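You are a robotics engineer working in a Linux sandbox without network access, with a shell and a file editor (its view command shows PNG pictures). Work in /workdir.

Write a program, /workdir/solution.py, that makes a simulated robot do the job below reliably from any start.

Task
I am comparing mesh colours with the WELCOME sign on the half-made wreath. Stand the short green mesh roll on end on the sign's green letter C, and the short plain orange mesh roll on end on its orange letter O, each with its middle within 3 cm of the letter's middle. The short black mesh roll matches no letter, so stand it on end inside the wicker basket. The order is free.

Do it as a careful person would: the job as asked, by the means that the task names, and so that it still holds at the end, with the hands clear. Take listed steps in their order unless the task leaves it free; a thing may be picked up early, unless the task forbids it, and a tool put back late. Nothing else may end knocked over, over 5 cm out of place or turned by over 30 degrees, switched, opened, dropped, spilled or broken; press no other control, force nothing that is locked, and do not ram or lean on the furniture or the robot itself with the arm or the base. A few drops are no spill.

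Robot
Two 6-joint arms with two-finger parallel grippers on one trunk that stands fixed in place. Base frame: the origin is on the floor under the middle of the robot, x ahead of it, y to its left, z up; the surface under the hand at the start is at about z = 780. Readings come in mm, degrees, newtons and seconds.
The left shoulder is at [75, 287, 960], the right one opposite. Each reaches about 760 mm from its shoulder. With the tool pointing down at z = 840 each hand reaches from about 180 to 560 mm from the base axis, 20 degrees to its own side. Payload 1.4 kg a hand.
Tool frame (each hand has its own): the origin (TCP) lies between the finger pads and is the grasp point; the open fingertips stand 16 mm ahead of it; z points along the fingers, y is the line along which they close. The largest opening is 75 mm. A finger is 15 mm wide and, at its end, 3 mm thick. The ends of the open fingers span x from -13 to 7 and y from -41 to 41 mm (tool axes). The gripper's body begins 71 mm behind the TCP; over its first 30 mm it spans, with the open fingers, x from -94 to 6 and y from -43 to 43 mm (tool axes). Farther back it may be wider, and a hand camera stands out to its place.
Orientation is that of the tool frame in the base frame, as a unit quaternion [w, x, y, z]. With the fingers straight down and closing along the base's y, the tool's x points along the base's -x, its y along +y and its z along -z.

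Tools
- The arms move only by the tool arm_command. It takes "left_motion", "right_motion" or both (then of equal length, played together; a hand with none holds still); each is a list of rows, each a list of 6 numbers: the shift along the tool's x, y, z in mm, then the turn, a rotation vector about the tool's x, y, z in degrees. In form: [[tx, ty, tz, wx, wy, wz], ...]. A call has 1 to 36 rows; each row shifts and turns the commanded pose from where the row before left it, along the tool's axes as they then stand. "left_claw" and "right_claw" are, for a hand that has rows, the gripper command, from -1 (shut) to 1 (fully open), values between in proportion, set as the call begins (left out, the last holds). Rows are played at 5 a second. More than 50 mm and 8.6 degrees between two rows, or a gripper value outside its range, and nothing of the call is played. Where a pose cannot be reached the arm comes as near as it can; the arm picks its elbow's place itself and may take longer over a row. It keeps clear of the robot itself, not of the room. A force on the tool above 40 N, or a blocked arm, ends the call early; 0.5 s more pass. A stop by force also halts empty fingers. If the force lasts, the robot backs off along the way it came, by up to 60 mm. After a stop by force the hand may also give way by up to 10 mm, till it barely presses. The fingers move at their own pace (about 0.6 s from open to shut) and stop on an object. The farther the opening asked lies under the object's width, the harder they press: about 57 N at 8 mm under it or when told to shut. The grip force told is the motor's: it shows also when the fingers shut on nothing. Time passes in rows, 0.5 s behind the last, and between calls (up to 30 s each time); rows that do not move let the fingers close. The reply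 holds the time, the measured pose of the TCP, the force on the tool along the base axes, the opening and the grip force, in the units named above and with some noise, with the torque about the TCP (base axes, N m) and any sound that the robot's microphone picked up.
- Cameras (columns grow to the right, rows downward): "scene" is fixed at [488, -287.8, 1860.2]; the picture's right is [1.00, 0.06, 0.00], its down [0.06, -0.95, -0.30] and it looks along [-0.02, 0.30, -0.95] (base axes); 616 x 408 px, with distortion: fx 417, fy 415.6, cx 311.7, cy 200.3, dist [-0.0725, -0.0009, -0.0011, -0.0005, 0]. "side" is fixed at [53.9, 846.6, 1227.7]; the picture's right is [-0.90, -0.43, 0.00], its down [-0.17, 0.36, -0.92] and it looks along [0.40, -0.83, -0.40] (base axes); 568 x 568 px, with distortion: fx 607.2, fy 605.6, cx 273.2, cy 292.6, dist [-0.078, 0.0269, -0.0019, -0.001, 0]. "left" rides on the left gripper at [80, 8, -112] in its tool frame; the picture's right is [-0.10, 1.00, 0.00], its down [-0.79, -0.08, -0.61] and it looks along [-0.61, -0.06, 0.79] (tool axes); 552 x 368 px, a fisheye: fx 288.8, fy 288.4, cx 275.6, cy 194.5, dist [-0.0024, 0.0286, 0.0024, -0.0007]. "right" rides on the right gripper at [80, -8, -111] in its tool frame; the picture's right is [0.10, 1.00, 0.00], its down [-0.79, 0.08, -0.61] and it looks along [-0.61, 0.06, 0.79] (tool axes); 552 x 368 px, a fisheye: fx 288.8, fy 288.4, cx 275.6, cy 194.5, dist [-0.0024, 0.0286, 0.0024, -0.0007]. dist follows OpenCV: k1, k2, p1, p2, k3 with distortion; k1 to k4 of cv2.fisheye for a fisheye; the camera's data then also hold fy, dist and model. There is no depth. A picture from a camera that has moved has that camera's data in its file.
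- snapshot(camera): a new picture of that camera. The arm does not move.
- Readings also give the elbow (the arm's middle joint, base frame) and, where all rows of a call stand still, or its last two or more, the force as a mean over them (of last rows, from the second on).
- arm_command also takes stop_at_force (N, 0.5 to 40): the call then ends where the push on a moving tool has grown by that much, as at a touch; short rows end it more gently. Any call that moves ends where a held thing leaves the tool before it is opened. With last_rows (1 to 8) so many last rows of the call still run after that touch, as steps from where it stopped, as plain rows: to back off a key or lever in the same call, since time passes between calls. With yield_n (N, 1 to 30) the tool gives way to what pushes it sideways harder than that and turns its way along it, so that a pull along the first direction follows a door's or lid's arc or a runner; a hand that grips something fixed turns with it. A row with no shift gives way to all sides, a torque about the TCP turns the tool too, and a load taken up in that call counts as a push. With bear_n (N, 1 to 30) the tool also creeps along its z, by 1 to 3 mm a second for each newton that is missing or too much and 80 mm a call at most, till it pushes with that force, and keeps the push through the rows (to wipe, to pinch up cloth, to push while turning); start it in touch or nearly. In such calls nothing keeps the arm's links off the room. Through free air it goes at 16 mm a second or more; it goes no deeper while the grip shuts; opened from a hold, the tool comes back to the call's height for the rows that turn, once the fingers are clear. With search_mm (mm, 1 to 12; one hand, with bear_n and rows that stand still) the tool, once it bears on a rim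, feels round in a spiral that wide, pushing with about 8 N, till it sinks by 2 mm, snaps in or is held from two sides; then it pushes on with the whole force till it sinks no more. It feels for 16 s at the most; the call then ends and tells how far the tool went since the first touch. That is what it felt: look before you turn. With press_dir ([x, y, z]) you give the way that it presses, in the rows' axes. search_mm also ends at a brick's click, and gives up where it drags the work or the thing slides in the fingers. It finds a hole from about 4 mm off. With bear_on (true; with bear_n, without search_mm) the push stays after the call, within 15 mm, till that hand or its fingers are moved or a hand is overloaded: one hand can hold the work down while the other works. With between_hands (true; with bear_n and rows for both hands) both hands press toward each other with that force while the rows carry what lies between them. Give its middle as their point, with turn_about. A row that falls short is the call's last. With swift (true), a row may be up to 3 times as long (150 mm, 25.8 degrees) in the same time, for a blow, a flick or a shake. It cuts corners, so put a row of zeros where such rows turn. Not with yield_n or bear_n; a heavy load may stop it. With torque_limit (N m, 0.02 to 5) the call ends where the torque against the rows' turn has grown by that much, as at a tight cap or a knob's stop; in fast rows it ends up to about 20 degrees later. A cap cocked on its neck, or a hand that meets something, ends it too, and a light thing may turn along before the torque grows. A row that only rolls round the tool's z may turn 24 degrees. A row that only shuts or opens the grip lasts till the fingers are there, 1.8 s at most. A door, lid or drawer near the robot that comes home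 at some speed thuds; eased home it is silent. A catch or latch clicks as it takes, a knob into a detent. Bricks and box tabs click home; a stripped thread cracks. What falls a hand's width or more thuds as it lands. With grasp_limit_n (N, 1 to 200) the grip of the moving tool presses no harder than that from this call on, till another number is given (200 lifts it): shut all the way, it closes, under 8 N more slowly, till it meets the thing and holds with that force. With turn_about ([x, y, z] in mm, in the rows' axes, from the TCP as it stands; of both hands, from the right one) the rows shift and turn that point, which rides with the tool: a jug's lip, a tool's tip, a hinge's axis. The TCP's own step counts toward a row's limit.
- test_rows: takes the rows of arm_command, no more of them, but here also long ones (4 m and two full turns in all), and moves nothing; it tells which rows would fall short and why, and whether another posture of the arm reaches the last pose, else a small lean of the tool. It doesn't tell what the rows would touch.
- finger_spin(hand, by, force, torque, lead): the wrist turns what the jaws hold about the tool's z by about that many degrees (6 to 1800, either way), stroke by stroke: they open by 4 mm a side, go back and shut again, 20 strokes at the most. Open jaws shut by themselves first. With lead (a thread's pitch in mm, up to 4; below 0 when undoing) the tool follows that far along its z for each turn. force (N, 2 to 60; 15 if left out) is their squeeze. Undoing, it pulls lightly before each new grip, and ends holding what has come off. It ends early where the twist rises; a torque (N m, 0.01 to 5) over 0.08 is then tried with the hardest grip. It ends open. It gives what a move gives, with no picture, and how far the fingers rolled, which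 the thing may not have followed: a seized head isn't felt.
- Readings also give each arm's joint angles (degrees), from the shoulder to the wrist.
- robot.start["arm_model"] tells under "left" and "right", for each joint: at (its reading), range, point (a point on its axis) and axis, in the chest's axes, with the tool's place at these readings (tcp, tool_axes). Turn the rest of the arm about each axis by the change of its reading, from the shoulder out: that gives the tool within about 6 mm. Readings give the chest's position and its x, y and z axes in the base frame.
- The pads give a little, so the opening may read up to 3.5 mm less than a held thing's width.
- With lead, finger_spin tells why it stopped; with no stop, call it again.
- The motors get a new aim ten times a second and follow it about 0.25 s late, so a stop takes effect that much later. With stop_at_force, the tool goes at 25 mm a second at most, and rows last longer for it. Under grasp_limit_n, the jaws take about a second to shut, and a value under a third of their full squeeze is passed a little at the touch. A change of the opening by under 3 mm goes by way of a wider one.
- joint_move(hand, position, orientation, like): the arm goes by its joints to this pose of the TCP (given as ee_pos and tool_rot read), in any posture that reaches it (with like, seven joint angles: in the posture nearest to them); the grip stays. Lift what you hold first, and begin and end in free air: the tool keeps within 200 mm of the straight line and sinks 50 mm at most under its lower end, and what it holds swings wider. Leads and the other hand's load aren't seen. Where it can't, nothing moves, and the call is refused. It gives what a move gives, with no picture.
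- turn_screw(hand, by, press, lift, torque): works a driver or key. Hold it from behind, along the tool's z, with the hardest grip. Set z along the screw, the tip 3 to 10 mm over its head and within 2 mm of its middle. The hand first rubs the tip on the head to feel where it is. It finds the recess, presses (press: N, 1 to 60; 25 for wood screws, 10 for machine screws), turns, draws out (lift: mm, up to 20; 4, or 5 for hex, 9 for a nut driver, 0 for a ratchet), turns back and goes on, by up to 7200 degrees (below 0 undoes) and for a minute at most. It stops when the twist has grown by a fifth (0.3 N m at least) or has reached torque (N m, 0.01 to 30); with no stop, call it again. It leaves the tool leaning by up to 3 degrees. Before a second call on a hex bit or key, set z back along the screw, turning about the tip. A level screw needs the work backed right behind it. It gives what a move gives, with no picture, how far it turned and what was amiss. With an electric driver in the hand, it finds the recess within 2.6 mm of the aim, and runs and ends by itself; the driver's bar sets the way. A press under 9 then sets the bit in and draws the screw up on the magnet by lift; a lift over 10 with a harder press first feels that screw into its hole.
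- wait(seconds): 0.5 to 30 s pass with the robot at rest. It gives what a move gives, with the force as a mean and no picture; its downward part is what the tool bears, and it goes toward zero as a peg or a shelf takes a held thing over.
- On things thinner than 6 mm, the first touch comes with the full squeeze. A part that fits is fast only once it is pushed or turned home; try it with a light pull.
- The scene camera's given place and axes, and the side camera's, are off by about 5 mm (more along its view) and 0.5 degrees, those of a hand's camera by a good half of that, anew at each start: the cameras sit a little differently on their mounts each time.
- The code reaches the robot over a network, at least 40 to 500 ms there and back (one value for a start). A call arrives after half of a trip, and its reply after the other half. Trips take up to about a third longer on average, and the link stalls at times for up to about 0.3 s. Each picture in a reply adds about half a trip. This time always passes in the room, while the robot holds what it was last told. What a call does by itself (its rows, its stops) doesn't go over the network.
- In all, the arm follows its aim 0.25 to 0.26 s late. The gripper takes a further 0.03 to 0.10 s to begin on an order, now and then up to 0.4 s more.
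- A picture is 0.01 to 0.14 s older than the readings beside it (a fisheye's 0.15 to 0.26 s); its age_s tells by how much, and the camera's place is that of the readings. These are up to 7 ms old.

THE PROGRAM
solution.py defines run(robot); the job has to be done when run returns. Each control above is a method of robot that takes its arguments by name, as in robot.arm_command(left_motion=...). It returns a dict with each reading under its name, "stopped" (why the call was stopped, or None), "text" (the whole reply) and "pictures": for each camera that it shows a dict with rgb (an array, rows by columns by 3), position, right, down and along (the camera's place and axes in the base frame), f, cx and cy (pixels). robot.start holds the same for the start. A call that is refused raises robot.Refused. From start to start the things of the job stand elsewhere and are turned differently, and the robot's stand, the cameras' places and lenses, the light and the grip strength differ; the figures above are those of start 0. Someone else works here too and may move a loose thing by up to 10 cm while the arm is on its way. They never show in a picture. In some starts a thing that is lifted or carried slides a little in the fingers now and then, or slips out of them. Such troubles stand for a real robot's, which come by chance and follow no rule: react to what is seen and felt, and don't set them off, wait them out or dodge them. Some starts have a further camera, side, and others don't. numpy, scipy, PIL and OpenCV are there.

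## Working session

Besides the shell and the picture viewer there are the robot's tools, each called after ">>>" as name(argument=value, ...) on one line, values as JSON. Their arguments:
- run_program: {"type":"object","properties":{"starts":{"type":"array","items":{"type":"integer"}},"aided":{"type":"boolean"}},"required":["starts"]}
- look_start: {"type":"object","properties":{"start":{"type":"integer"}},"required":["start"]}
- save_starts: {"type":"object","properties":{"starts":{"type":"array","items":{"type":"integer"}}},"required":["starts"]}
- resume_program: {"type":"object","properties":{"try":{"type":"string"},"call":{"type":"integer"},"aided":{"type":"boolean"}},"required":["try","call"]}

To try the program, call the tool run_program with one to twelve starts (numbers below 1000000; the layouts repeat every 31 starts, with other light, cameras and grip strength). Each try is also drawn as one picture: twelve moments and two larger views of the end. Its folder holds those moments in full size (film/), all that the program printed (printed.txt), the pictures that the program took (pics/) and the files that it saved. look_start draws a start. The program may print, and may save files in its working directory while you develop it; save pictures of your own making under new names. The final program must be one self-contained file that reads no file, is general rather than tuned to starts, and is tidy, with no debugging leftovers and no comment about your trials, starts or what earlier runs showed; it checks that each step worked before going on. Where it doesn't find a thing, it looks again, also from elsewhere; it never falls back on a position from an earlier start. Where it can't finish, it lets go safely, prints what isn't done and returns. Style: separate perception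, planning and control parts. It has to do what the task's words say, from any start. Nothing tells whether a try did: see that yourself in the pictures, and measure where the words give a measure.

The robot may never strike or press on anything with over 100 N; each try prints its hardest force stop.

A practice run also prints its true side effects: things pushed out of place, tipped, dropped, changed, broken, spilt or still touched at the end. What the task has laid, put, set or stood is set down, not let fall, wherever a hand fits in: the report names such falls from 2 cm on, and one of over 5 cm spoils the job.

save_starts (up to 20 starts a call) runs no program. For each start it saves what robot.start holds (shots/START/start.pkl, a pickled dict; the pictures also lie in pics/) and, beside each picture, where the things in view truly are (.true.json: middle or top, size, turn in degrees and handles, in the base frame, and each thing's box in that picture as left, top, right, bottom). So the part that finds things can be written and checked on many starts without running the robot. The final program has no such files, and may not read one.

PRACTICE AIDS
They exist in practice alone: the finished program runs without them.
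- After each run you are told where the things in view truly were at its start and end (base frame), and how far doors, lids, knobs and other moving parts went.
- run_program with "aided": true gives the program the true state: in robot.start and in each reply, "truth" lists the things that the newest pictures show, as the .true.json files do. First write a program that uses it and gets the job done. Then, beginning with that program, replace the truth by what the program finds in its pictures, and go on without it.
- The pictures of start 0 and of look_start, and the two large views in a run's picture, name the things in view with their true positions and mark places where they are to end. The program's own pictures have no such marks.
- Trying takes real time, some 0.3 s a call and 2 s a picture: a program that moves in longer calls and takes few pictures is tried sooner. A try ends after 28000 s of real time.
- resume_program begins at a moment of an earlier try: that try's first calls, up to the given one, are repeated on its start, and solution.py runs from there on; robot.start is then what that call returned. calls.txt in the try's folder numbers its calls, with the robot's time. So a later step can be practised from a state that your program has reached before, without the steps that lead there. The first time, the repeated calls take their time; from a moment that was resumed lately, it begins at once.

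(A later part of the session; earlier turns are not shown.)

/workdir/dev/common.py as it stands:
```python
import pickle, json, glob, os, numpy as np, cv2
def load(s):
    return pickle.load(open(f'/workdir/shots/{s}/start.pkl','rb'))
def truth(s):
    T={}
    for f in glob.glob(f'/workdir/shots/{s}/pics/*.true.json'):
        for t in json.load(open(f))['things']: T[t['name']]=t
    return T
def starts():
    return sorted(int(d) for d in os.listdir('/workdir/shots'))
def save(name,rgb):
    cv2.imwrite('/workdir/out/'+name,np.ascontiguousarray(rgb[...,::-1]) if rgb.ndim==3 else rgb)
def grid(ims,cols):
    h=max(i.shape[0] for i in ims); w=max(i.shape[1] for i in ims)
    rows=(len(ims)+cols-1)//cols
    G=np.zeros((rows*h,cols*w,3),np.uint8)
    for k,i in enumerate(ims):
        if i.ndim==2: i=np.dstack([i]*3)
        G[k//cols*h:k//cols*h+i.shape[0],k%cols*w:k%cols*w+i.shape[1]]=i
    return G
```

```bash
cd /workdir && cat parts/3_control.py parts/4_job.py; cat dev/harness.py dev/drop.py dev/ed.py
```

```text
# --------------------------------------------------------------------------------------
# Control
# --------------------------------------------------------------------------------------

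FAST, CARRY, SLOW = 42.0, 26.0, 12.0    # top speeds, in mm a row
BEARING_LAG = 7.0                       # a hand this far above its aim rests on something


class Link:
    """The calls to the robot, and its latest readings."""

    def __init__(self, robot):
        self.robot, self.readings = robot, dict(robot.start)

    def call(self, name, **arguments):
        try:
            reply = getattr(self.robot, name)(**arguments)
        except self.robot.Refused as refusal:
            raise Trouble(f"{name} was refused: {refusal}") from None
        self.readings.update(reply)
        return reply


class Arm:
    """Moves one arm along given poses, with the joints' friction allowed for."""
    FRICTION_LAG = np.array([0.18, 0.6, 0.5, 0.43, 0.3, 0.22])
    SAG = np.array([0, 0.1, 0.2, -0.13, 0, 0])
    REST = [[0.0] * 6]

    def __init__(self, link, hand):
        self.link, self.hand = link, hand
        self.chain = self.as_read = Chain(hand)    # calibration replaces the first
        self.aim = self.joints           # the posture wanted
        self.sent = None                 # the posture commanded, while it is known
        self.direction = np.zeros(6)     # which way each joint moved last, -1 to 1

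    @property
    def joints(self):
        return self.chain.from_reading(self.link.readings[f"{self.hand}_joint angles"])

    @property
    def pose(self):
        return self.chain.pose(self.joints)

    @property
    def aimed_pose(self):
        return self.chain.pose(self.aim)

    @property
    def width(self):
        return self.link.readings[f"{self.hand}_gripper_width"]

    @property
    def holds(self):
        return 2 * ROLL_RADIUS - 12 < self.width < 2 * ROLL_RADIUS + 8

    def balls(self):
        return self.chain.balls(self.joints, self.width)

    def anchor(self):
        """Rows are relative, so command the present posture outright to know where they begin."""
        self.aim = self.sent = self.joints
        self.direction = np.zeros(6)
        places, _, tool = self.as_read.links(self.sent)
        try:
            self.link.call("joint_move", hand=self.hand, position=places[-1].tolist(),
                           orientation=np.roll(Rotation.from_matrix(tool).as_quat(), 1).tolist(),
                           like=self.chain.to_reading(self.sent).tolist())
        except Trouble as trouble:
            print(f"{trouble}; going on from the posture as read")

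    def play(self, rows, **options):
        reply = self.link.call("arm_command", **{f"{self.hand}_motion": rows}, **options)
        if reply["stopped"] or "out of reach" in reply["text"]:
            self.aim, self.sent = self.joints, None
            raise Trouble(f"the {self.hand} arm stopped: {reply['stopped'] or 'out of reach'}")

    def follow(self, poses, speed):
        """Move through closely spaced poses, easing in and out."""
        if self.sent is None:
            self.anchor()
        path = np.vstack([self.aim, self.chain.joints(poses)[0]])
        path[1:] = np.clip(path[1:], Chain.LOWEST - Chain.LEEWAY, Chain.HIGHEST + Chain.LEEWAY)
        places, _, tools = self.chain.links(path)
        turns = np.degrees(Rotation.from_matrix(np.swapaxes(tools[:-1], 1, 2) @ tools[1:]).magnitude())
        durations = np.maximum(norm(np.diff(places[-1], axis=0)) / speed, turns / 6.5)
        durations = np.maximum(durations, np.abs(np.diff(path, axis=0)).max(1) / 12)
        clock = np.concatenate([[0], np.cumsum(durations + 1e-6)])
        cuts = np.linspace(0, clock[-1], int(clock[-1] // 30) + 2)
        for begin, end in zip(cuts, cuts[1:]):
            count = int(np.ceil(end - begin)) + 3 * (end - begin > 1)
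            rise = np.arange(1, count + 1) / 4
            pace = np.cumsum(np.minimum(np.minimum(rise, rise[::-1]), 1))
            times = begin + (end - begin) * pace / pace[-1]
            self.play(self.rows(np.column_stack([np.interp(times, clock, q) for q in path.T])))

    def rows(self, postures):
        """The rows that take the arm through these postures."""
        sent = [self.sent]
        for posture in postures:
            self.direction = np.clip(self.direction + 3 * (posture - self.aim) / self.FRICTION_LAG, -1, 1)
            self.aim = posture
            sent.append(posture - self.SAG + self.direction * self.FRICTION_LAG)
        self.sent = sent[-1]
        places, _, tools = self.as_read.links(np.array(sent))
        back = np.swapaxes(tools[:-1], 1, 2)
        shifts = np.einsum("nij,nj->ni", back, np.diff(places[-1], axis=0))
        return np.hstack([shifts, Rotation.from_matrix(back @ tools[1:]).as_rotvec(degrees=True)]).tolist()

    def move_straight(self, pose, speed=SLOW):
        start = self.aimed_pose
        step = np.concatenate([pose[:3] - start[:3], wrap(pose[3:] - start[3:])])
        self.follow(np.linspace(start, start + step, 21)[1:], speed)

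    def reach(self, pose, speed=SLOW):
        """Move straight to a pose, and make up for where the soft joints come to rest."""
        self.move_straight(pose, speed)
        for _ in range(2):
            miss = pose[:3] - self.pose[:3]
            if not 3 < norm(miss) < 14:
                break
            self.move_straight(self.aimed_pose + np.append(0.8 * miss, np.zeros(3)))
        if norm(pose[:3] - self.pose[:3]) >= 14:
            raise Trouble(f"the {self.hand} hand did not get to its place")

    def touch_down(self, pose, farthest):
        """Lower what is held to a pose and on until it bears the hand, then stop pressing."""
        for depth in np.arange(0, farthest, 4):
            self.move_straight(raised(pose, -depth))
            lag = self.pose[2] - self.aimed_pose[2]
            if lag > BEARING_LAG:
                self.move_straight(raised(self.aimed_pose, lag - 3))
                return
        raise Trouble("nothing to stand the roll on was felt")

    def set_claw(self, value):
        self.play(self.REST * 3, **{f"{self.hand}_claw": value})


# --------------------------------------------------------------------------------------
# The job
# --------------------------------------------------------------------------------------

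# Postures of the left arm, mirrored for the right, in which it is out of the way and sees the table.
LOOKOUT = np.array([24.0, -22, 94, 76, -34, 68])
OTHER_LOOKOUT = np.array([-10.0, -26, 100, 82, 15, -30])
MOST_TRANSFERS = 14


class Job:
    def __init__(self, robot):
        self.link = Link(robot)
        self.arms = {hand: Arm(self.link, hand) for hand in HANDS}
        self.eyes = Eyes(self.link, self.arms)
        self.world = World()
        self.left_to_do = list(ERRANDS)

    def run(self):
        self.calibrate()
        earlier_shots, troubled = self.eyes.first_shots, False
        for count in range(MOST_TRANSFERS + 1):
            missing = self.look_round(earlier_shots, troubled or count == 0)
            self.left_to_do = [c for c in ERRANDS if c in missing or not is_done(self.world, c)]
            possible = [c for c in self.left_to_do
                        if c not in missing and ("sign" if c in LETTER_OF else "basket") not in missing]
            plan = choose_transfer(self.world, possible, self.spaces)
            if count == MOST_TRANSFERS or (plan is None and (troubled or not self.left_to_do)):
                return
            earlier_shots, troubled = [], plan is None or not self.transfer(plan)

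    def spaces(self, world):
        return {hand: Space(self.arms[hand].chain, world, self.arms[other].balls())
                for hand, other in (HANDS, HANDS[::-1])}

    def space(self, arm, ignoring=None):
        return self.spaces(self.world.without(ignoring))[arm.hand]

    def go(self, arm, goal, load=None):
        found = self.space(arm).route(arm.aimed_pose, goal, load)
        if found is None:
            raise Trouble(f"there is no free way for the {arm.hand} arm")
        arm.follow(found[0], FAST if load is None else CARRY)

    def rise(self, arm, height):
        arm.move_straight(self.space(arm).above(arm.aimed_pose, height))

    def withdraw(self, lookout=LOOKOUT):
        """Take both hands straight up out of the things, and then out of the way."""
        for arm in self.arms.values():
            posture = lookout * [arm.chain.side, 1, 1, 1, arm.chain.side, arm.chain.side]
            if np.abs(arm.joints - posture).max() > 3:
                if arm.aimed_pose[2] < CLEAR_Z - 25:
                    self.rise(arm, CLEAR_Z - arm.aimed_pose[2])
                self.go(arm, arm.chain.pose(posture))

    def calibrate(self):
        """Show the sign to both hands from several sides, to learn where the hands truly are."""
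        self.withdraw()
        shots = []
        for aside in (0, 150, -150):
            fixed = self.eyes.shoot(*(name for name in self.eyes.rig.cameras if name not in HANDS))
            sign = self.eyes.spot_sign(fixed + shots)
            toward = (TABLE_MIDDLE if sign is None else sign.origin) + [0, aside]
            shots = [shot for arm in self.arms.values() for shot in self.tour(arm, toward)]
            sign = sign or self.eyes.spot_sign(shots)
            if sign and (found := fit_to_sign(self.eyes.rig, sign, fixed + shots)):
                self.eyes.rig, self.world.sign = found
                for hand, arm in self.arms.items():
                    arm.chain = self.eyes.rig.chains[hand]
                return
        raise Trouble("the sign was not found")

    def tour(self, arm, toward):
        arm.set_claw(1)
        shots = []
        for pose in self.space(arm).sign_views(toward):
            self.go(arm, pose)
            shots += self.eyes.shoot(arm.hand)
        self.withdraw()
        return shots

    def look_round(self, earlier_shots, thorough):
        """Survey the table, from a second place too if need be, and tell what does not show."""
        shots = earlier_shots + self.eyes.shoot()
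        missing = [] if thorough else self.eyes.survey(self.world, shots)
        if thorough or missing:
            self.withdraw(OTHER_LOOKOUT)
            missing = self.eyes.survey(self.world, shots + self.eyes.shoot())
            self.withdraw()
        return missing

    def transfer(self, plan):
        """Carry out a plan, end with empty hands out of the way, and tell whether all went well."""
        arm = self.arms[plan.hand]
        try:
            hold = self.pick(arm, plan)
            self.world.rolls[plan.colour] = self.deliver(arm, plan, hold).settled()
            arm.set_claw(1)
            self.rise(arm, HOVER + 8)
            self.confirm(arm, plan.colour)
            return True
        except Trouble as trouble:
            print(f"While moving the {plan.colour} roll: {trouble}.")
            self.let_go(arm, plan.colour)
            return False
        finally:
            self.withdraw()

    def let_go(self, arm, colour):
        """Open the hand, after setting down right here what it has lifted."""
        if arm.holds and colour not in self.world.rolls:
            with suppress(Trouble):
                arm.touch_down(arm.aimed_pose, arm.pose[2] - TABLE_Z)
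        arm.set_claw(1)

    def confirm(self, arm, colour):
        seen = self.eyes.close_up(arm, colour, self.world.rolls[colour])
        if seen is None:
            raise Trouble("it does not show where it is expected")
        return seen

    def aim_grasp(self, arm, plan):
        """The planned grasp, moved to where the hand now sees the roll."""
        roll = self.world.rolls[plan.colour] = self.confirm(arm, plan.colour)
        grasp = pose_for(plan.grip, roll, plan.pick)
        if norm(grasp[:3] - plan.pick[:3]) > 25 or not self.space(arm, plan.colour).admits(grasp):
            raise Trouble("the planned grasp does not suit how things now stand")
        return grasp

    def pick(self, arm, plan):
        """Take hold of the roll, looking at it anew at each stage of the approach, and lift it."""
        self.go(arm, self.space(arm).look_pose(plan.pick))
        self.eyes.glance(self.world)
        self.go(arm, self.space(arm).above(self.aim_grasp(arm, plan), HOVER))
        grasp = self.aim_grasp(arm, plan)
        arm.reach(self.space(arm).above(grasp, HOVER))
        arm.reach(grasp)
        grasp = self.aim_grasp(arm, plan)
        if norm(grasp[:3] - arm.pose[:3]) > 4:
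            arm.reach(grasp)
        arm.set_claw(-1)
        if not arm.holds:
            raise Trouble("the fingers did not close on it")
        roll = self.world.rolls.pop(plan.colour)
        grip = roll.in_tool(arm.pose)
        between_pads = np.array([1, 0, 1])
        hold = Hold(Roll(grip.centre * between_pads, unit(grip.axis * between_pads)), self.eyes.view_of_fingers(arm))
        self.rise(arm, carry_height(self.world, roll))
        return hold

    def check_grip(self, arm, plan, hold):
        """The plan, with the grip brought up to date if the roll has slid in the fingers."""
        hold.update(self.eyes.view_of_fingers(arm))
        if not arm.holds:
            raise Trouble("it is no longer in the fingers")
        return replace(plan, grip=hold.grip)

    def deliver(self, arm, plan, hold):
        """Carry the roll until it rests on its spot, or else on a free one, and tell where it rests."""
        for attempt in range(7):
            anywhere = attempt > 4
            try:
                plan = amend(self.check_grip(arm, plan, hold), self.space(arm), anywhere)
                place = plan.place
                self.go(arm, self.space(arm).above(place, carry_height(self.world, plan.spot)), plan.grip)
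                self.eyes.glance(self.world)
                plan = amend(self.check_grip(arm, plan, hold), self.space(arm), anywhere)
                if travel(place, plan.place) > 15:
                    continue
                arm.reach(raised(plan.place, 12))
                arm.touch_down(raised(arm.aimed_pose, -12), 36)
                plan = self.check_grip(arm, plan, hold)
                rest = plan.grip.from_tool(arm.pose)
                if rest.distance_to(plan.spot) < 20:
                    return rest
                raise Trouble("it does not rest as planned")
            except Trouble as trouble:
                if not arm.holds:
                    raise
                print(f"Trying again to set the {plan.colour} roll down: {trouble}.")
                self.rise(arm, np.clip(plan.place[2] + carry_height(self.world, plan.spot) - arm.pose[2], 10, 120))
        raise Trouble("it could not be brought to rest")


def run(robot):
    job = Job(robot)
    try:
        job.run()
    except Trouble as trouble:
        print(f"Stopped: {trouble}.")
    for colour in job.left_to_do:
        print(f"Not done: the {colour} roll was not seen standing {ERRANDS[colour]}.")
    if not job.left_to_do:
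        print("Done: all three rolls stand in their places.")


# ---- practice harness (not part of the final program)
import pickle as _pickle, time as _time
LOG, TRUE, NO_SIDE = [], {}, False
np.set_printoptions(precision=1, suppress=True, linewidth=200)
class _Recorder:
    def __init__(self, robot):
        self._r, self.Refused, self.start = robot, robot.Refused, robot.start
        if NO_SIDE: self.start = {**robot.start, 'pictures': {k: v for k, v in robot.start['pictures'].items() if k != 'side'}}
        self._last = {}
        self._note('start', {}, robot.start)
    def _note(self, name, args, r):
        self._last.update({k: v for k, v in r.items() if k.startswith(('left_', 'right_', 'time_s'))})
        for t in r.get('truth') or []: TRUE[t['name']] = t
        LOG.append({**self._last, **r, 'call': name, 'args': args, 'true': {k: v for k, v in TRUE.items() if 'narrow' in k or 'basket' in k or 'welcome' in k}})
    def __getattr__(self, name):
        def call(**args):
            r = getattr(self._r, name)(**args)
            self._note(name, args, r)
            return r
        return call
_play = Arm.play
def _logged_play(self, rows, **o):
    aim = self.aim.copy()
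    try: _play(self, rows, **o)
    finally: LOG[-1].update(hand=self.hand, aim=aim)
Arm.play = _logged_play
import sys as _sys
_shoot = Eyes.shoot
def _logged_shoot(self, *names):
    n = len(LOG); shots = _shoot(self, *names)
    f = _sys._getframe(1); stack = []
    while f and f.f_code.co_name != 'run': stack += [f.f_code.co_name] * (f.f_code.co_name not in stack + ['g']); f = f.f_back
    for r in LOG[n + 1:]:
        r.update(tag='/'.join(stack[::-1]), group=n, chains={h: (a.chain.offsets, a.chain.base - a.as_read.base) for h, a in self.arms.items()},
                 cams={k: (c.position, c.axes) for k, c in self.rig.cameras.items()})
    return shots
Eyes.shoot = _logged_shoot
DBG = []
def _tr(c):
    t = TRUE.get(f'narrow {c} mesh roll')
    return t and np.array(t['centre'])
def _world_line(w):
    o = ['%s %s%s' % (c, r.centre - (0 if _tr(c) is None else _tr(c)), '' if r.stands else ' LYING %.0f' % atan2(r.axis[1], r.axis[0])) for c, r in w.rolls.items()]
    if w.basket: o.append('basket %s' % (np.r_[w.basket.origin - TRUE['basket']['top'][:2], wrap(2 * (w.basket.yaw - TRUE['basket']['yaw'])) / 2] if 'basket' in TRUE else np.r_[w.basket.origin, w.basket.yaw]))
    return ' '.join(o) + ' sign %s' % np.r_[w.sign.origin - TRUE.get('welcome sign', {'centre': [0, 0]})['centre'][:2], w.sign.yaw]
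def _wrap(cls, name, after):
    f = getattr(cls, name)
    def g(self, *a):
        import copy
        DBG.clear(); before = copy.deepcopy([x for x in a if isinstance(x, (World, Transfer))])
        r = f(self, *a); after(self, a, r, before); return r
    setattr(cls, name, g)
def _after_survey(tag):
    def after(self, a, r, before):
        import dataclasses
        LOG[-1].update(world_before=dataclasses.asdict(before[0]), world=dataclasses.asdict(a[0]))
        print(len(LOG) - 1, 'glance' if len(a) > 2 else 'survey', r, _world_line(a[0]), '|', ' / '.join(' '.join('%.1f' % x[1] for x in d) for d in DBG))
    return after
_wrap(Eyes, 'survey', _after_survey('survey'))
def _after_close(self, a, r, before):
    LOG[-1].update(colour=a[1], guess=a[2].guess, seen=r and r.guess)
    B = turn(2, a[0].pose[3])
    print(len(LOG) - 1, ' close', LOG[-1]['tag'].split('/')[1], a[1], '%.2f' % DBG[-1], r and 'moved %.1f %s tilt %s' % (r.distance_to(a[2]), (r.centre - a[2].centre) @ B, np.degrees((r.axis - a[2].axis) @ B)), r and _tr(a[1]) is not None and 'err %s' % ((r.centre - _tr(a[1])) @ B))
_wrap(Eyes, 'close_up', _after_close)
def _after_hold(self, a, r, before):
    LOG[-1].update(grip=self.grip.guess, first_grip=self.first_grip.guess)
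    print(len(LOG) - 1, ' hold', self.slide, 'best %s %.2f old %.2f' % DBG[-1])
_wrap(Hold, 'update', _after_hold)
_transfer = Job.transfer
def transfer(self, plan):
    print(len(LOG) - 1, 'PLAN', plan.colour, plan.hand, round(plan.cost, 1), plan.pick, plan.place, plan.to_goal, self.world.sign.to_own(plan.spot.foot))
    return _transfer(self, plan)
Job.transfer = transfer
_run = run
def run(robot):
    t = _time.process_time()
    import contextlib, io
    out = io.StringIO()
    try:
        with contextlib.redirect_stdout(out): _run(_Recorder(robot))
    finally:
        open('out.txt', 'w').write(out.getvalue()); print('\n'.join(l[:150] for l in out.getvalue().strip().split('\n') if not l[:1].isdigit()))
        _pickle.dump(LOG, open('log.pkl', 'wb'))
        print('cpu %.0f s, %d pictures' % (_time.process_time() - t, sum(len(r['pictures']) for r in LOG)))


# ---- practice only: lose the roll part-way through a carry
_go = Job.go
_drops = {'n': 0}
def _dropping_go(self, arm, goal, load=None):
    if load is not None:
        rng = _drops.setdefault('rng', np.random.default_rng(int(self.eyes.first_shots[0].rgb.sum())))
        when = _drops.setdefault('when', rng.integers(3))
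        _drops['n'] += 1
        if _drops['n'] - 1 == when:
            way = self.space(arm).route(arm.aimed_pose, goal, load)[0]
            k = int(len(way) * rng.uniform(0.05, 0.9))
            arm.follow(way[:k + 2], CARRY)
            arm.move_straight(self.space(arm).above(arm.aimed_pose + [0, 0, 0, 0, rng.uniform(-12, 12), 22], 1))
            print('DROP at', arm.pose)
            arm.set_claw(1); arm.follow(raised(way[k:], 0), CARRY); arm.set_claw(-1)
            return
    _go(self, arm, goal, load)
Job.go = _dropping_go
def sub(f,a,b,n=1):
    f='/workdir/'+f;s=open(f).read(); assert s.count(a)>=1,(f,a); open(f,'w').write(s.replace(a,b) if n==0 else s.replace(a,b,n))
def between(f,a,b,new):
    f='/workdir/'+f;s=open(f).read(); i=s.index(a); j=s.index(b,i) if b else len(s); open(f,'w').write(s[:i]+new+s[j:])
```

```bash
cd /workdir && ls runs | tail -8; cut -c1-260 runs/018_start224/out.txt | tail -32
```

```text
017_start222
017_start223
018_start224
018_start225
018_start226
018_start227
018_start228
018_start229
127  hold [0. 0. 0.] best [-1.4  1.4  0.4] 0.93 old 0.91
134  hold [0. 0. 0.] best [-0.6  0.6  0. ] 0.91 old 0.91
138  close confirm black 0.67 moved 9.6 [ 6.7 -1.5 -4.5] tilt [-1.2 -0.  -0. ] err [ 8.4  0.9 -3.1]
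144 survey [] green [ 0.2 -2.5 -0.9] white [ 0.  -0.5  0. ] orange [ 2.3 -4.   3. ] black [1.2 2.7 1.4] basket [-1.4 -2.  -1.6] sign [  2.7  -1.  -84.4] | 2.0 1.9 / 1.8 1.8 1.8 1.8 1.8 / 5.3 2.2 2.0 1.6 5.3 / 3.5 1.2 1.4 1.3 3.5 / 2.9 2.3 2.8 0.7 2.9 / 2.9 5.5
144 PLAN green left 5.7 [355.8  -8.6 889.  -42.   -0.9   9.8] [753.8  35.6 912.7 -30.    0.3   8. ] True [-11.  -3.]
150 glance [] green [ 0.2 -2.5 -0.9] white [ 0.  -0.5  0. ] orange [ 2.3 -4.   3. ] black [1.2 2.7 1.4] basket [-1.4 -2.  -1.6] sign [  2.7  -1.  -84.4] | 2.0 2.0 / 1.5 1.5 1.5 1.0 1.5 / 4.2 4.1 1.0 1.1 4.2 / 3.8 3.8 1.8 1.8 3.8 / 2.3 1.7 2.2 0.7 2.3 / 1.2 2.7
152  close pick green 0.61 moved 5.3 [3.1 0.8 3.5] tilt [-0.1 -0.4  0. ] err [ 5.  -0.9  2.5]
155  close pick green 0.76 moved 2.9 [ 1.6 -0.4  2.2] tilt [ 0.1  0.2 -0. ] err [ 6.6 -1.3  4.7]
159  close pick green 0.75 moved 1.6 [-0.9  0.9 -0.3] tilt [ 0.1  0.2 -0. ] err [ 5.7 -0.4  4.4]
165  hold [0. 0. 0.] best [0. 0. 0.] 0.99 old 0.99
DROP at [685.7  28.7 917.  -31.6   9.5  33.6]
175 glance [] white [ 0.  -0.5  0. ] orange [ 2.3 -4.   3. ] black [1.2 2.7 1.4] basket [-1.4 -2.  -1.6] sign [  2.7  -1.  -84.4] | 0.7 0.6 / 1.7 1.7 1.7 1.6 1.7 / 2.4 0.9 1.1 0.9 2.4 / 3.0 2.9 2.9 0.9 3.0 / 1.0 2.7
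177  hold [0. 0. 0.] best [-32.5  -0.6  -0.4] 0.21 old -0.01
While moving the green roll: it is no longer in the fingers.
192 survey [] white [ 0.  -0.5  0. ] orange [ 2.3 -4.   3. ] black [1.2 2.7 1.4] green [ 1.1 -3.4 -3.8] LYING 125 basket [-1.4 -2.  -1.6] sign [  2.7  -1.  -84.4] | 2.4 2.2 / 3.4 3.4 3.4 3.4 3.4 / 7.5 7.3 6.1 4.5 / 6.2 1.3 2.1 2.4 6.2 / 6.1 6.0 2.0 2.2 6.0 / 4
194 PLAN green left 31.2 [676.3  46.3 822.2 -55.4  16.9  41.1] [391.6  89.6 890.   54.    0.  130. ] False [-108.2 -362.5]
200 glance [] white [ 0.  -0.5  0. ] orange [ 2.3 -4.   3. ] black [1.2 2.7 1.4] green [ 1.1 -3.4 -3.8] LYING 125 basket [-1.4 -2.  -1.6] sign [  2.7  -1.  -84.4] | 1.0 1.0 / 1.7 1.7 1.7 1.7 1.7 / 3.4 3.0 2.5 1.6 3.5 / 3.2 0.8 3.0 1.2 3.2 / 2.8 2.5 1.0 2.8 2.8
202  close pick green 0.76 moved 14.9 [ 9.3  1.6 10.9] tilt [-0.   0.2 -0.3] err [12.7  0.5  7.2]
While moving the green roll: the planned grasp does not suit how things now stand.
216 survey [] white [ 0.  -0.5  0. ] orange [ 2.3 -4.   3. ] black [1.2 2.7 1.4] green [  7.7 -10.1   7.2] LYING 125 basket [-1.4 -2.  -1.6] sign [  2.7  -1.  -84.4] | 2.3 2.2 / 3.4 3.4 3.4 3.4 3.4 / 7.6 7.6 7.1 4.5 7.3 / 6.2 1.4 2.1 2.5 6.2 / 6.1 2.0 5.9 1.7 
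218 PLAN green left 25.9 [683.5  39.9 833.1 -55.6  22.7  40.8] [392.4  88.8 890.   54.    0.  130. ] False [-107.3 -361.7]
224 glance [] white [ 0.  -0.5  0. ] orange [ 2.3 -4.   3. ] black [1.2 2.7 1.4] green [  7.7 -10.1   7.2] LYING 125 basket [-1.4 -2.  -1.6] sign [  2.7  -1.  -84.4] | 1.0 1.0 / 1.7 1.7 1.7 1.7 1.7 / 3.4 3.1 2.8 1.6 3.4 / 3.2 1.0 1.3 3.1 3.2 / 2.9 2.5 1.0 1.9 
226  close pick green 0.70 moved 10.5 [-7.8  1.1 -0.8] tilt [ 0.   0.5 -2. ] err [4.9 1.6 6.4]
229  close pick green 0.67 moved 5.1 [-0.8  2.2 -2.6] tilt [-0.  -0.3  1.3] err [4.1 3.8 3.8]
236  close pick green 0.64 moved 23.0 [-4.5 -7.  -0.2] tilt [ 1.3 12.  -0.2] err [-1.2 -2.6  3.6]
242  hold [0. 0. 0.] best [ 0.4 -0.4  0.8] 0.90 old 0.90
248 glance [] white [ 0.  -0.5  0. ] orange [ 1.3 -4.   3. ] black [1.2 2.7 1.4] basket [-1.4 -2.  -1.6] sign [  1.7  -2.  -84.4] | 1.6 1.6 / 1.4 1.4 1.4 1.1 1.4 / 2.9 1.3 1.2 1.3 2.9 / 2.1 2.0 0.6 0.6 2.1 / 1.0 2.7
250  hold [0. 0. 0.] best [ 4.1 -8.6 17.2] 0.80 old 0.77
255  hold [0. 0. 0.] best [ 4.1 -8.6 17.2] 0.76 old 0.73
259  close confirm green 0.67 moved 10.7 [-6.2 -6.5 -1. ] tilt [ 1.1 -0.8 -0. ] err [-3.1  2.1 11.5]
Stopped: there is no free way for the left arm.
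Not done: the green roll was not seen standing on the letter C.
```

```bash
cd /workdir && cut -c1-300 runs/018_start226/out.txt | head -50
```

```text
47 survey [] green [-1.5  3.7 -1.6] orange [-2.9  3.6 -2.3] black [-0.8  5.1 -2.1] white [ 418.5 -388.5    0. ] basket [-7.4  3.9 -1.4] sign [   2.4    4.5 -128.8] | 4.2 4.3 / 5.9 5.9 5.8 5.9 / 9.4 2.9 3.1 3.3 / 8.8 8.8 1.5 1.9 / 6.3 2.1 1.3 2.0 / 1.7 0.6
49 PLAN green right 4.2 [483.4 -81.7 889.5  36.   -1.8  11.2] [ 800.3 -121.9  912.7   12.     0.     8. ] True [-11.  -3.]
55 glance [] green [-1.5  3.7 -1.6] orange [-2.9  3.6 -2.3] black [-0.8  5.1 -2.1] white [ 418.5 -388.5    0. ] basket [-7.4  3.9 -1.4] sign [   2.4    4.5 -128.8] | 2.3 2.4 / 2.8 1.7 2.8 2.8 2.8 / 2.5 1.4 1.4 1.1 2.6 / 3.7 3.5 0.9 1.0 3.6 / 3.2 0.6 3.2 3.2 3.2 / 0.8 2.4
57  close pick green 0.60 moved 4.2 [2.2 1.2 2.7] tilt [-0.4  0.2  0. ] err [3.2 5.1 1.1]
60  close pick green 0.76 moved 5.8 [-4.1 -1.8  2.5] tilt [-0.1 -0.5  0. ] err [-0.9  3.2  3.6]
64  close pick green 0.81 moved 2.4 [ 0.4 -0.3  1.4] tilt [-0.4  0.7 -0. ] err [-0.5  2.9  5. ]
70  hold [0. 0. 0.] best [0. 0. 0.] 0.98 old 0.98
76 glance [] orange [-2.9  3.6 -2.3] black [-0.8  5.1 -2.1] white [ 418.5 -388.5    0. ] basket [-7.4  3.9 -1.4] sign [   2.4    4.5 -128.8] | 0.8 0.8 / 2.1 1.1 2.1 2.1 2.1 / 3.2 3.2 1.0 0.9 3.2 / 2.6 0.7 0.6 0.9 2.7 / 0.8 2.4
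78  hold [-7.   0.8 -2.2] best [-7.   0.8 -2.2] 0.92 old 0.35
83  hold [-7.   0.8 -2.2] best [-7.   0.8 -2.2] 0.92 old 0.92
87  close confirm green 0.63 moved 7.0 [ 6.9 -0.4 -0.4] tilt [ 0.  -0.1 -0. ] err [5.  2.2 7.1]
93 survey [] orange [-2.9  3.6 -2.3] black [-0.8  5.1 -2.1] white [ 418.5 -388.5    0. ] green [-2.4  2.1  7.5] basket [-7.4  3.9 -1.4] sign [   2.4    4.5 -128.8] | 1.3 1.3 / 2.8 2.8 2.8 2.8 2.8 / 3.7 1.8 3.7 2.0 3.6 / 4.3 4.3 1.0 0.9 4.3 / 3.1 1.2 1.1 1.1 3.1 / 0.8 2.4
93 PLAN orange right 2.1 [353.4  32.8 887.9  48.   -0.2  26.5] [ 753.9 -192.1  912.    24.     0.    25. ] True [75.2  1.5]
99 glance [] orange [-2.9  3.6 -2.3] black [-0.8  5.1 -2.1] white [ 418.5 -388.5    0. ] green [-2.4  2.1  7.5] basket [-7.4  3.9 -1.4] sign [   2.4    4.5 -128.8] | 1.0 1.0 / 2.6 2.6 2.6 2.6 2.6 / 3.0 3.0 1.8 1.6 3.0 / 2.3 1.1 2.2 0.9 2.4 / 2.9 0.8 0.6 0.5 2.9 / 0.8 2.4
101  close pick orange 0.61 moved 7.2 [1.7 2.4 5.1] tilt [ 0.1 -1.  -0. ] err [2.5 7.  2.9]
104  close pick orange 0.69 moved 3.3 [ 0.2 -0.4  2.1] tilt [ 0.8  0.5 -0. ] err [2.7 6.6 5. ]
108  close pick orange 0.85 moved 3.2 [ 0.  -0.   1.3] tilt [-1.6 -0.3  0. ] err [2.7 6.6 6.2]
114  hold [0. 0. 0.] best [-0.9 -0.2 -0.8] 0.97 old 0.89
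120 glance [] black [-0.8  5.1 -2.1] white [ 418.5 -388.5    0. ] green [-2.4  2.1  7.5] basket [-7.4  3.9 -1.4] sign [   2.4    4.5 -128.8] | 0.7 0.7 / 2.3 2.3 2.3 2.3 2.3 / 3.3 1.6 3.3 1.5 3.2 / 2.6 0.7 0.7 0.9 2.6 / 0.8 2.4
122  hold [0. 0. 0.] best [-0.9  0.2 -0.8] 0.94 old 0.84
127  hold [0. 0. 0.] best [-0.9  0.2 -0.8] 0.93 old 0.84
131  close confirm orange 0.82 moved 3.4 [ 0.8  0.2 -2.4] tilt [ 0.7  0.2 -0. ] err [3.9 2.1 4.8]
137 survey [] black [-0.8  5.1 -2.1] white [ 418.5 -388.5    0. ] green [-2.4  2.1  7.5] orange [2.  3.  7.2] basket [-7.4  3.9 -1.4] sign [   2.4    4.5 -128.8] | 1.2 1.2 / 2.8 2.7 2.8 2.8 2.8 / 3.5 3.5 2.0 1.4 3.4 / 2.8 0.9 1.2 1.1 2.7 / 3.0 1.1 0.6 1.1 3.0 / 0.8 2.4
137 PLAN black left 3.0 [483.5 179.3 887.8 -12.   -0.   43.8] [679.6 301.9 898.   -0.    0.   45. ] True [-261.9 -364.2]
143 glance [] black [-0.8  5.1 -2.1] white [ 418.5 -388.5    0. ] green [-2.4  2.1  7.5] orange [2.  3.  7.2] basket [-7.4  3.9 -1.4] sign [   2.4    4.5 -128.8] | 1.4 1.4 / 3.0 3.0 3.0 3.0 3.0 / 3.3 2.2 3.2 1.5 3.2 / 3.1 3.0 1.1 1.4 3.0 / 1.7 0.9 0.7 0.5 1.7 / 0.8 2.4
145  close pick black 0.59 moved 8.1 [ 6.  -1.6 -1.2] tilt [ 0.8  1.2 -0. ] err [ 4.1  3.2 -3.3]
148  close pick black 0.66 moved 3.1 [0.6 2.5 0.5] tilt [-0.   0.4 -0. ] err [ 4.7  5.6 -2.8]
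152  close pick black 0.66 moved 4.8 [-2.7  0.6  1.1] tilt [ 1.1 -1.   0. ] err [ 2.   6.2 -1.7]
158  hold [0. 0. 0.] best [0. 0. 0.] 0.98 old 0.98
DROP at [527.5 263.2 917.   -4.2   1.5  83.3]
168 glance [] white [ 418.5 -388.5    0. ] green [-2.4  2.1  7.5] orange [2.  3.  7.2] basket [-7.4  3.9 -1.4] sign [   2.4    4.5 -128.8] | 1.2 1.2 / 2.1 2.1 2.1 2.1 2.1 / 3.3 1.9 3.3 3.3 3.3 / 2.5 1.5 0.4 2.5 2.4 / 0.8 2.4
170  hold [0. 0. 0.] best [-37.8  12.2 -10.6] 0.19 old -0.03
While moving the black roll: it is no longer in the fingers.
184 survey [] white [ 418.5 -388.5    0. ] green [-2.4  2.1  7.5] orange [2.  3.  7.2] black [-36.8   9.3  14.7] basket [-7.4  3.9 -1.4] sign [   2.4    4.5 -128.8] | 2.2 2.2 / 4.9 4.9 4.9 4.9 4.9 / 6.7 6.6 4.0 2.2 6.6 / 4.8 2.5 1.7 1.8 4.7 / 3.1 2.9 2.0 2.8 / 1.6 3.6
186 PLAN black left 2.3 [486.3 267.4 905.8  -6.    1.8  46.6] [679.6 301.9 898.   -0.    0.   45. ] True [-261.9 -364.2]
192 glance [] white [ 418.5 -388.5    0. ] green [-2.4  2.1  7.5] orange [2.  3.  7.2] black [-36.8   9.3  14.7] basket [-7.4  3.9 -1.4] sign [   2.4    4.5 -128.8] | 1.4 1.4 / 2.6 2.6 2.6 2.6 2.6 / 3.6 2.1 3.6 1.5 3.6 / 3.0 2.6 1.2 1.1 3.0 / 0.9 0.9 1.0 0.7 0.6 / 0.8 2.4
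194  close pick black 0.58 moved 35.5 [ 31.8  -2.6 -12.7] tilt [0.2 0.9 0. ] err [-5.7  2.6  2. ]
While moving the black roll: the planned grasp does not suit how things now stand.
208 survey [] white [ 418.5 -388.5    0. ] green [-2.4  2.1  7.5] orange [2.  3.  7.2] black [-36.5   9.3  14.9] basket [-7.4  3.9 -1.4] sign [   2.4    4.5 -128.8] | 2.2 2.2 / 4.9 4.9 4.9 4.9 4.9 / 6.6 6.6 3.9 2.1 6.5 / 4.8 4.5 2.0 1.7 4.7 / 3.1 2.9 1.9 2.5 2.5 / 1.6 3.6
210 PLAN black left 2.3 [486.  267.3 905.9  -6.    2.1  46. ] [679.6 301.9 898.   -0.    0.   45. ] True [-261.9 -364.2]
216 glance [] white [ 418.5 -388.5    0. ] green [-2.4  2.1  7.5] orange [2.  3.  7.2] black [-36.5   9.3  14.9] basket [-7.4  3.9 -1.4] sign [   2.4    4.5 -128.8] | 1.4 1.4 / 2.6 2.6 2.6 2.6 2.6 / 3.7 2.0 3.7 3.7 3.7 / 3.1 2.9 1.2 1.0 3.0 / 0.9 0.9 0.9 0.8 0.7 / 0.8 2.4
218  close pick black 0.48 moved 31.8 [ 27.6  -4.7 -13.4] tilt [-0.2  0.6  0. ] err [-9.7  0.7  1.4]
While moving the black roll: the planned grasp does not suit how things now stand.
232 survey [] white [ 418.5 -388.5    0. ] green [-2.4  2.1  7.5] orange [2.  3.  7.2] black [-35.1   9.   14.2] basket [-7.4  3.9 -1.4] sign [   2.4    4.5 -128.8] | 2.2 2.2 / 4.9 5.0 5.0 5.0 4.9 / 6.7 6.7 3.7 2.1 6.7 / 4.8 2.7 1.4 1.9 4.8 / 3.0 2.9 1.9 2.6 2.5 / 1.6 3.6
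234 PLAN black left 2.3 [488.  267.  905.3  -6.    2.1  46.8] [679.6 301.9 898.   -0.    0.   45. ] True [-261.9 -364.2]
240 glance [] white [ 418.5 -388.5    0. ] green [-2.4  2.1  7.5] orange [2.  3.  7.2] black [-35.1   9.   14.2] basket [-7.4  3.9 -1.4] sign [   2.4    4.5 -128.8] | 1.4 1.4 / 2.7 2.7 2.7 2.7 2.7 / 3.7 2.0 3.7 1.5 3.7 / 3.1 1.3 1.1 1.6 3.1 / 0.9 0.9 0.8 0.9 0.7 / 0.8 2.4
242  close pick black 0.51 moved 30.7 [ 27.1  -2.9 -12.9] tilt [ 0.4 -0.1 -0. ] err [-8.8  2.3  1.2]
While moving the black roll: the planned grasp does not suit how things now stand.
256 survey [] white [ 418.5 -388.5    0. ] green [-2.4  2.1  7.5] orange [2.  3.  7.2] black [-36.6   8.7  13.3] basket [-7.4  3.9 -1.4] sign [   2.4    4.5 -128.8] | 2.1 2.1 / 4.9 4.9 4.9 4.9 4.9 / 6.6 6.5 3.9 2.1 6.5 / 4.8 2.7 1.5 1.7 4.7 / 3.0 2.9 1.9 2.7 3.0 / 1.6 3.6
258 PLAN black left 2.3 [486.2 266.6 904.3  -6.    2.1  46.3] [679.6 301.9 898.   -0.    0.   45. ] True [-261.9 -364.2]
```

```bash
cd /workdir && cut -c1-300 runs/018_start227/out.txt | head -40; cat dev/lib.py dev/cv.py dev/sv2.py dev/summ.py
```

```text
47 survey [] green [ 7.2 -0.  -1.8] orange [ 6.6 -2.7 -2.4] black [ 7.6 -1.4 -1.4] white [7.5 2.  0. ] basket [ 7.9  1.1 -0.7] sign [ 10.5  -0.7 -84.8] | 3.5 3.2 / 6.8 6.8 6.8 6.8 / 8.9 2.3 2.3 8.8 / 7.9 1.9 2.4 2.4 / 7.3 1.9 1.8 1.8 / 4.7 0.6
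49 PLAN black right 3.5 [ 364.8 -249.1  888.4  -12.    -0.1   63.7] [429.1  81.7 898.   42.    0.   65. ] True [-297.9 -365.3]
55 glance [] green [ 7.2 -0.  -1.8] orange [ 6.6 -2.7 -2.4] black [ 7.6 -1.4 -1.4] white [7.5 2.  0. ] basket [ 7.9  1.1 -0.7] sign [ 10.5  -0.7 -84.8] | 1.6 1.6 / 2.8 2.8 2.8 2.8 2.7 / 4.1 4.0 1.3 1.3 4.0 / 3.6 1.4 0.9 1.2 3.6 / 3.1 1.3 1.0 1.1 3.0 / 1.9 4.1
57  close pick black 0.67 moved 2.3 [ 1.4  0.5 -0.6] tilt [0.5 0.2 0. ] err [ 9.2  0.7 -2.1]
60  close pick black 0.67 moved 1.0 [ 0.4 -0.1  0.6] tilt [-0.2 -0.1 -0. ] err [ 9.6  0.7 -1.5]
64  close pick black 0.71 moved 4.2 [-1.6 -0.2  1.2] tilt [1.7 0.  0. ] err [ 7.9  0.5 -0.3]
70  hold [-0.3 -0.8 -0.6] best [-0.3 -0.8 -0.6] 0.96 old 0.78
DROP at [ 374.9   20.1 1020.8   45.6    2.5   72.5]
80 glance [] green [ 7.2 -0.  -1.8] orange [ 6.6 -2.7 -2.4] white [7.5 2.  0. ] basket [ 5.9  0.1 -0.7] sign [ 10.5  -0.7 -84.8] | 1.8 1.8 / 2.6 2.6 2.6 2.6 2.6 / 3.4 1.3 1.4 1.2 3.2 / 3.1 1.7 0.9 1.0 3.0 / 1.9 4.1
82  hold [-0.3 -0.8 -0.6] best [-25.7  -3.2  10.4] 0.24 old 0.09
While moving the black roll: it is no longer in the fingers.
96 survey [] green [ 7.2 -0.  -1.8] orange [ 6.6 -2.7 -2.4] white [7.5 2.  0. ] black [9.6 0.6 2. ] LYING 28 basket [ 5.9  0.1 -0.7] sign [ 10.5  -0.7 -84.8] | 3.5 3.3 / 5.3 5.3 5.3 5.3 5.3 / 7.6 2.5 2.4 1.8 7.3 / 6.5 2.1 2.3 1.7 6.4 / 4.6 4.2 4.2 1.6 / 4.8 8.4
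98 PLAN black right 14.3 [428.4  38.1 815.8  28.7  -4.4  63.9] [412.6 113.6 898.  -60.    0.  150. ] True [-323.6 -380.8]
104 glance [] green [ 7.2 -0.  -1.8] orange [ 6.6 -2.7 -2.4] white [7.5 2.  0. ] black [9.6 0.6 2. ] LYING 28 basket [ 5.9  0.1 -0.7] sign [ 10.5  -0.7 -84.8] | 1.9 1.9 / 2.3 2.3 2.3 2.3 2.3 / 3.4 1.4 1.5 1.4 3.2 / 2.9 1.7 1.1 1.2 2.8 / 2.6 2.5 2.3 1.2 2.5 / 1.9 4.1
106  close pick black 0.70 moved 10.8 [ 9.   0.5 -1.2] tilt [-0.  -1.4  0. ] err [17.7 -3.7  0.8]
109  close pick black 0.50 moved 22.3 [20.2 -0.5 -1.1] tilt [-0.  -1.7 -0.2] err [38.  -3.8 -0.3]
While moving the black roll: the planned grasp does not suit how things now stand.
124 survey [] green [ 7.2 -0.  -1.8] orange [ 6.6 -2.7 -2.4] white [7.5 2.  0. ] black [9.5 0.8 1.3] LYING 29 basket [ 5.9  0.1 -0.7] sign [ 10.5  -0.7 -84.8] | 3.4 3.2 / 5.3 5.3 5.3 5.3 5.3 / 7.6 2.5 2.4 1.8 7.5 / 6.4 2.2 2.3 1.5 6.4 / 4.7 4.3 4.5 1.5 4.5 / 4.9 8.6
126 PLAN black right 14.1 [428.4  38.1 815.3  29.1  -4.8  64.2] [412.6 113.6 898.  -60.    0.  150. ] True [-323.6 -380.8]
132 glance [] green [ 7.2 -0.  -1.8] orange [ 6.6 -2.7 -2.4] white [7.5 2.  0. ] black [9.5 0.8 1.3] LYING 29 basket [ 5.9  0.1 -0.7] sign [ 10.5  -0.7 -84.8] | 1.9 1.9 / 2.4 2.4 2.4 2.4 2.4 / 3.3 1.4 1.5 1.1 3.2 / 2.9 1.7 1.1 0.9 2.8 / 2.4 2.4 1.3 1.1 2.5 / 1.9 4.1
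134  close pick black 0.65 moved 14.3 [12.4  0.2 -0.7] tilt [ 0.  -1.4  0.4] err [21.2 -3.8  0.6]
137  close pick black 0.58 moved 13.9 [11.9 -2.2  0.4] tilt [ 0.  -1.4  0.5] err [33.2 -5.5  1. ]
141  close pick black 0.26 None None
While moving the black roll: it does not show where it is expected.
156 survey [] green [ 7.2 -0.  -1.8] orange [ 6.6 -2.7 -2.4] white [7.5 2.  0. ] black [9.4 0.7 1.9] LYING 29 basket [ 5.9  0.1 -0.7] sign [ 10.5  -0.7 -84.8] | 3.5 3.3 / 5.2 5.2 5.2 5.2 5.2 / 7.7 2.7 2.3 1.8 7.5 / 6.3 2.1 2.4 1.7 6.3 / 4.7 4.4 4.5 1.6 4.5 / 4.7 8.2
158 PLAN black right 14.3 [428.3  38.1 815.5  28.9  -4.6  63.7] [412.6 113.6 898.  -60.    0.  150. ] True [-323.6 -380.8]
164 glance [] green [ 7.2 -0.  -1.8] orange [ 6.6 -2.7 -2.4] white [7.5 2.  0. ] black [9.4 0.7 1.9] LYING 29 basket [ 5.9  0.1 -0.7] sign [ 10.5  -0.7 -84.8] | 1.9 1.8 / 2.3 2.3 2.3 2.3 2.3 / 3.3 1.4 1.5 1.1 3.2 / 2.9 1.7 1.1 0.9 2.8 / 2.5 2.5 2.5 1.1 2.4 / 1.9 4.1
166  close pick black 0.73 moved 11.7 [10.   0.6 -0.9] tilt [ 0.  -1.3  0.3] err [18.7 -3.3  1. ]
169  close pick black 0.54 moved 18.9 [14.8 -1.4 -4.7] tilt [-0.2 -0.9 -2.5] err [33.6 -4.3 -3.7]
While moving the black roll: the planned grasp does not suit how things now stand.
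184 survey [] green [ 7.2 -0.  -1.8] orange [ 6.6 -2.7 -2.4] white [7.5 2.  0. ] black [10.   0.2  2.9] LYING 27 basket [ 5.9  0.1 -0.7] sign [ 10.5  -0.7 -84.8] | 3.4 3.3 / 5.3 5.3 5.3 5.3 5.3 / 7.7 2.6 2.3 1.8 7.6 / 6.3 2.1 2.3 2.0 6.2 / 4.4 4.3 4.3 1.6 4.4 / 4.9 8.5
186 PLAN black right 14.9 [428.5  38.4 816.2  27.6  -3.4  63.2] [412.6 113.6 898.  -60.    0.  150. ] True [-323.6 -380.8]
192 glance [] green [ 7.2 -0.  -1.8] orange [ 6.6 -2.7 -2.4] white [7.5 2.  0. ] black [10.   0.2  2.9] LYING 27 basket [ 5.9  0.1 -0.7] sign [ 10.5  -0.7 -84.8] | 2.0 2.0 / 2.3 2.3 2.3 2.3 2.3 / 3.4 1.4 1.5 1.4 3.3 / 2.9 1.7 1.0 1.2 2.8 / 2.6 2.5 1.5 1.2 2.5 / 1.9 4.1
194  close pick black 0.66 moved 3.4 [ 1.   1.3 -0.3] tilt [ 0.1 -0.5  1.4] err [10.  -3.2  2.6]
197  close pick black 0.45 moved 9.0 [ 6.9  1.2 -1. ] tilt [-0.1  0.  -1.6] err [16.9 -1.9  1.7]
201  close pick black 0.27 None None
While moving the black roll: it does not show where it is expected.
216 survey [] green [ 7.2 -0.  -1.8] orange [ 6.6 -2.7 -2.4] white [7.5 2.  0. ] black [15.9  6.   1.7] LYING 27 basket [ 5.9  0.1 -0.7] sign [ 10.5  -0.7 -84.8] | 3.5 3.3 / 5.2 5.2 5.2 5.2 5.2 / 7.7 2.6 2.3 1.8 7.4 / 6.4 2.1 2.4 1.8 6.4 / 4.6 4.2 4.4 1.4 4.5 / 4.8 8.3
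218 PLAN black right 13.0 [434.2  44.5 815.1  27.1  -2.9  63.4] [412.6 113.6 898.  -60.    0.  150. ] True [-323.6 -380.8]
224 glance [] green [ 7.2 -0.  -1.8] orange [ 6.6 -2.7 -2.4] white [7.5 2.  0. ] black [15.9  6.   1.7] LYING 27 basket [ 5.9  0.1 -0.7] sign [ 10.5  -0.7 -84.8] | 1.9 1.9 / 2.3 2.4 2.4 2.3 2.3 / 3.4 1.5 1.4 1.2 3.3 / 2.9 1.7 0.9 1.2 2.7 / 2.5 1.8 2.5 1.1 2.4 / 1.9 4.1
from common import *
import time,sys
DBG=[]
exec(compile(''.join(open(f).read() for f in sorted(glob.glob('/workdir/parts/*.py'))),'parts','exec'))
np.set_printoptions(precision=1,suppress=True,linewidth=200,sign=' ')
def start_view(st,cam):
    B=[Chain(h).hulls(Chain(h).from_reading(st[h+'_joint angles']),st[h+'_gripper_width']) for h in HANDS]
    p=st['pictures'][cam]
    return View(p['rgb'],Camera.of(p),B[0]+B[1])
def true_sign(T): return Frame(np.array(T['welcome sign']['centre'][:2]),T['welcome sign']['yaw'])
class Replay:
    """The logged run, with Eyes as they were."""
    def __init__(self,run):
        self.L=pickle.load(open(f'/workdir/runs/{run}/log.pkl','rb'));self.run=run
        class R: start=self.L[0]
        self.job=Job(R);self.eyes=self.job.eyes
    def idx(self,tag=''): return [i for i,r in enumerate(self.L) if r['call']=='snapshot' and tag in r.get('tag','')]
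    def restore(self,i):
        r=self.L[i]
        for h,(o,s) in r['chains'].items(): self.job.arms[h].chain=self.eyes.rig.chains[h]=Chain(h,o,s)
        for k,(p,a) in r['cams'].items(): self.eyes.rig.cameras[k]=Camera(self.eyes.rig.cameras[k].lens,p,a)
        self.job.link.readings.update(r)
    def shot(self,i):
        r=self.L[i];(n,p),=r['pictures'].items()
        return Shot(n,p['rgb'],{h:(Chain(h).from_reading(r[h+'_joint angles']),r[h+'_gripper_width']) for h in HANDS})
    def view(self,i): return self.eyes.rig.view(self.shot(i))
    def sign(self,i=0):
        g=true_sign(self.L[i]['true']);g.yaw-=0.4;g.origin=g.to_base(np.array([.5,1]));return g
def mkview(r):
    v=View(r['rgb'],Camera(r['lens'],r['pos'],r['axes']),[]);v.veil[r['veil']]=np.nan;v.rgb=r['rgb'];v.name=r['name'];return v
def true_roll(T,c):
    t=T.get(f'narrow {c} mesh roll')
    return t and Roll(np.array(t['centre']),UP if t['tilt']<25 or t['tilt']>155 else turn(2,t['yaw'])[:,0])
def true_world(T):
    return World(true_sign(T),Frame(np.array(T['basket']['top'][:2]),T['basket']['yaw']),{c:true_roll(T,c) for c in ['green','orange','black','white'] if true_roll(T,c)})
def draw_roll(im,v,r,col,s=1):
    for u in v.camera.pixels(roll_outlines(np.r_[r.centre,r.axis][None],v.camera.position,1)[0][0]):
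        if abs(u).max()<3000: cv2.circle(im,tuple(np.int32(((u+.5)*s-.5).round()).tolist()),1,col,-1)
# show close-ups of a run: expected (cyan), seen (yellow)
from lib import *
R=Replay(sys.argv[1]);ims=[]
for i in map(int,sys.argv[2:]):
    R.restore(i);v=R.view(i);r=R.L[i];im=cv2.resize(R.shot(i).rgb,None,fx=1.5,fy=1.5)
    draw_roll(im,v,Roll.of(r['guess']),(0,255,255),1.5)
    if r['seen'] is not None: draw_roll(im,v,Roll.of(r['seen']),(255,255,0),1.5)
    t=r['true'].get(f"narrow {r['colour']} mesh roll");print(i,t and (t['centre'],t['tilt']))
    ims.append(im[:480,120:700])
save('cv.png',grid(ims,2 if len(ims)<5 else 3))
# show all pictures of the survey at log index i (with the first shots if 'f'), with world drawn
from lib import *
R=Replay(sys.argv[1]);i=int(sys.argv[2]);R.restore(i)
shots=[R.shot(k) for k in R.idx() if R.L[k]['group']==R.L[i]['group']]
if 'f' in sys.argv[3:]: shots=R.eyes.first_shots+shots
W=R.L[i].get('world');ims=[]
for sh in shots:
    v=R.eyes.rig.view(sh);im=sh.rgb.copy()
    if 'v' in sys.argv[3:]: im[np.isnan(v.veil[...,0]),2]=160
    for a in sys.argv[3:]:
        if len(a)>1: im=np.uint8(im*.4+150*likeness(v.tones,a)[...,None])
    if W:
        for c,r in W['rolls'].items(): draw_roll(im,v,Roll(**r),(255,255,0) if c!='white' else (255,0,255))
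    ims.append(im[:420])
save('sv.png',grid(ims,4 if len(ims)>4 else 2))
# summary of aided runs: end errors, troubles, slides
from lib import *
for d in sorted(sum([glob.glob('/workdir/runs/'+a) for a in sys.argv[1:]],[])):
    if not os.path.exists(d+'/log.pkl'): continue
    L=pickle.load(open(d+'/log.pkl','rb'));T=L[-1]['true'];o=[]
    if T:
        S=true_sign(T)
        for c,g in (('green',(1.1,.9)),('orange',(68.8,4.2))):
            e=S.to_own(np.array(T[f'narrow {c} mesh roll']['centre']))-g;o.append('%s %s=%.0f'%(c[0],e,norm(e)))
    txt=open(d+'/out.txt').read().split('\n')
    import re
    sl=[(l.split()[0],l.split('hold')[1].split('best')[0].strip()) for l in txt if ' hold ' in l]
    sl=[s for k,s in enumerate(sl) if max(abs(float(x)) for x in s[1].strip('[]').split())>5 and s[1]!=sl[k-1][1]]
    cov=[float(l.split()[4]) for l in txt if ' close ' in l]
    hs=[float(l.split()[-3]) for l in txt if ' hold ' in l]
    print(os.path.basename(d),'L%d'%(int(d.split('start')[-1].split('_')[0])%31),*o,'plans',sum('PLAN' in l for l in txt),'mincover',min(cov+[9]),'minhold',min(hs+[9]),sl)
```

```bash
cd /workdir/dev && python3 cv.py 018_start227 134 137 141 106 109 201
```

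```text
134 ([454.0, 57.0, 816.0], 90)
137 ([454.0, 57.0, 816.0], 90)
141 ([454.0, 57.0, 816.0], 90)
106 ([454.0, 57.0, 816.0], 90)
109 ([454.0, 57.0, 816.0], 90)
201 ([454.0, 57.0, 816.0], 90)
```

View /workdir/dev/out/cv.png

```text
The path /workdir/dev/out/cv.png does not exist. Please provide a valid path.
```

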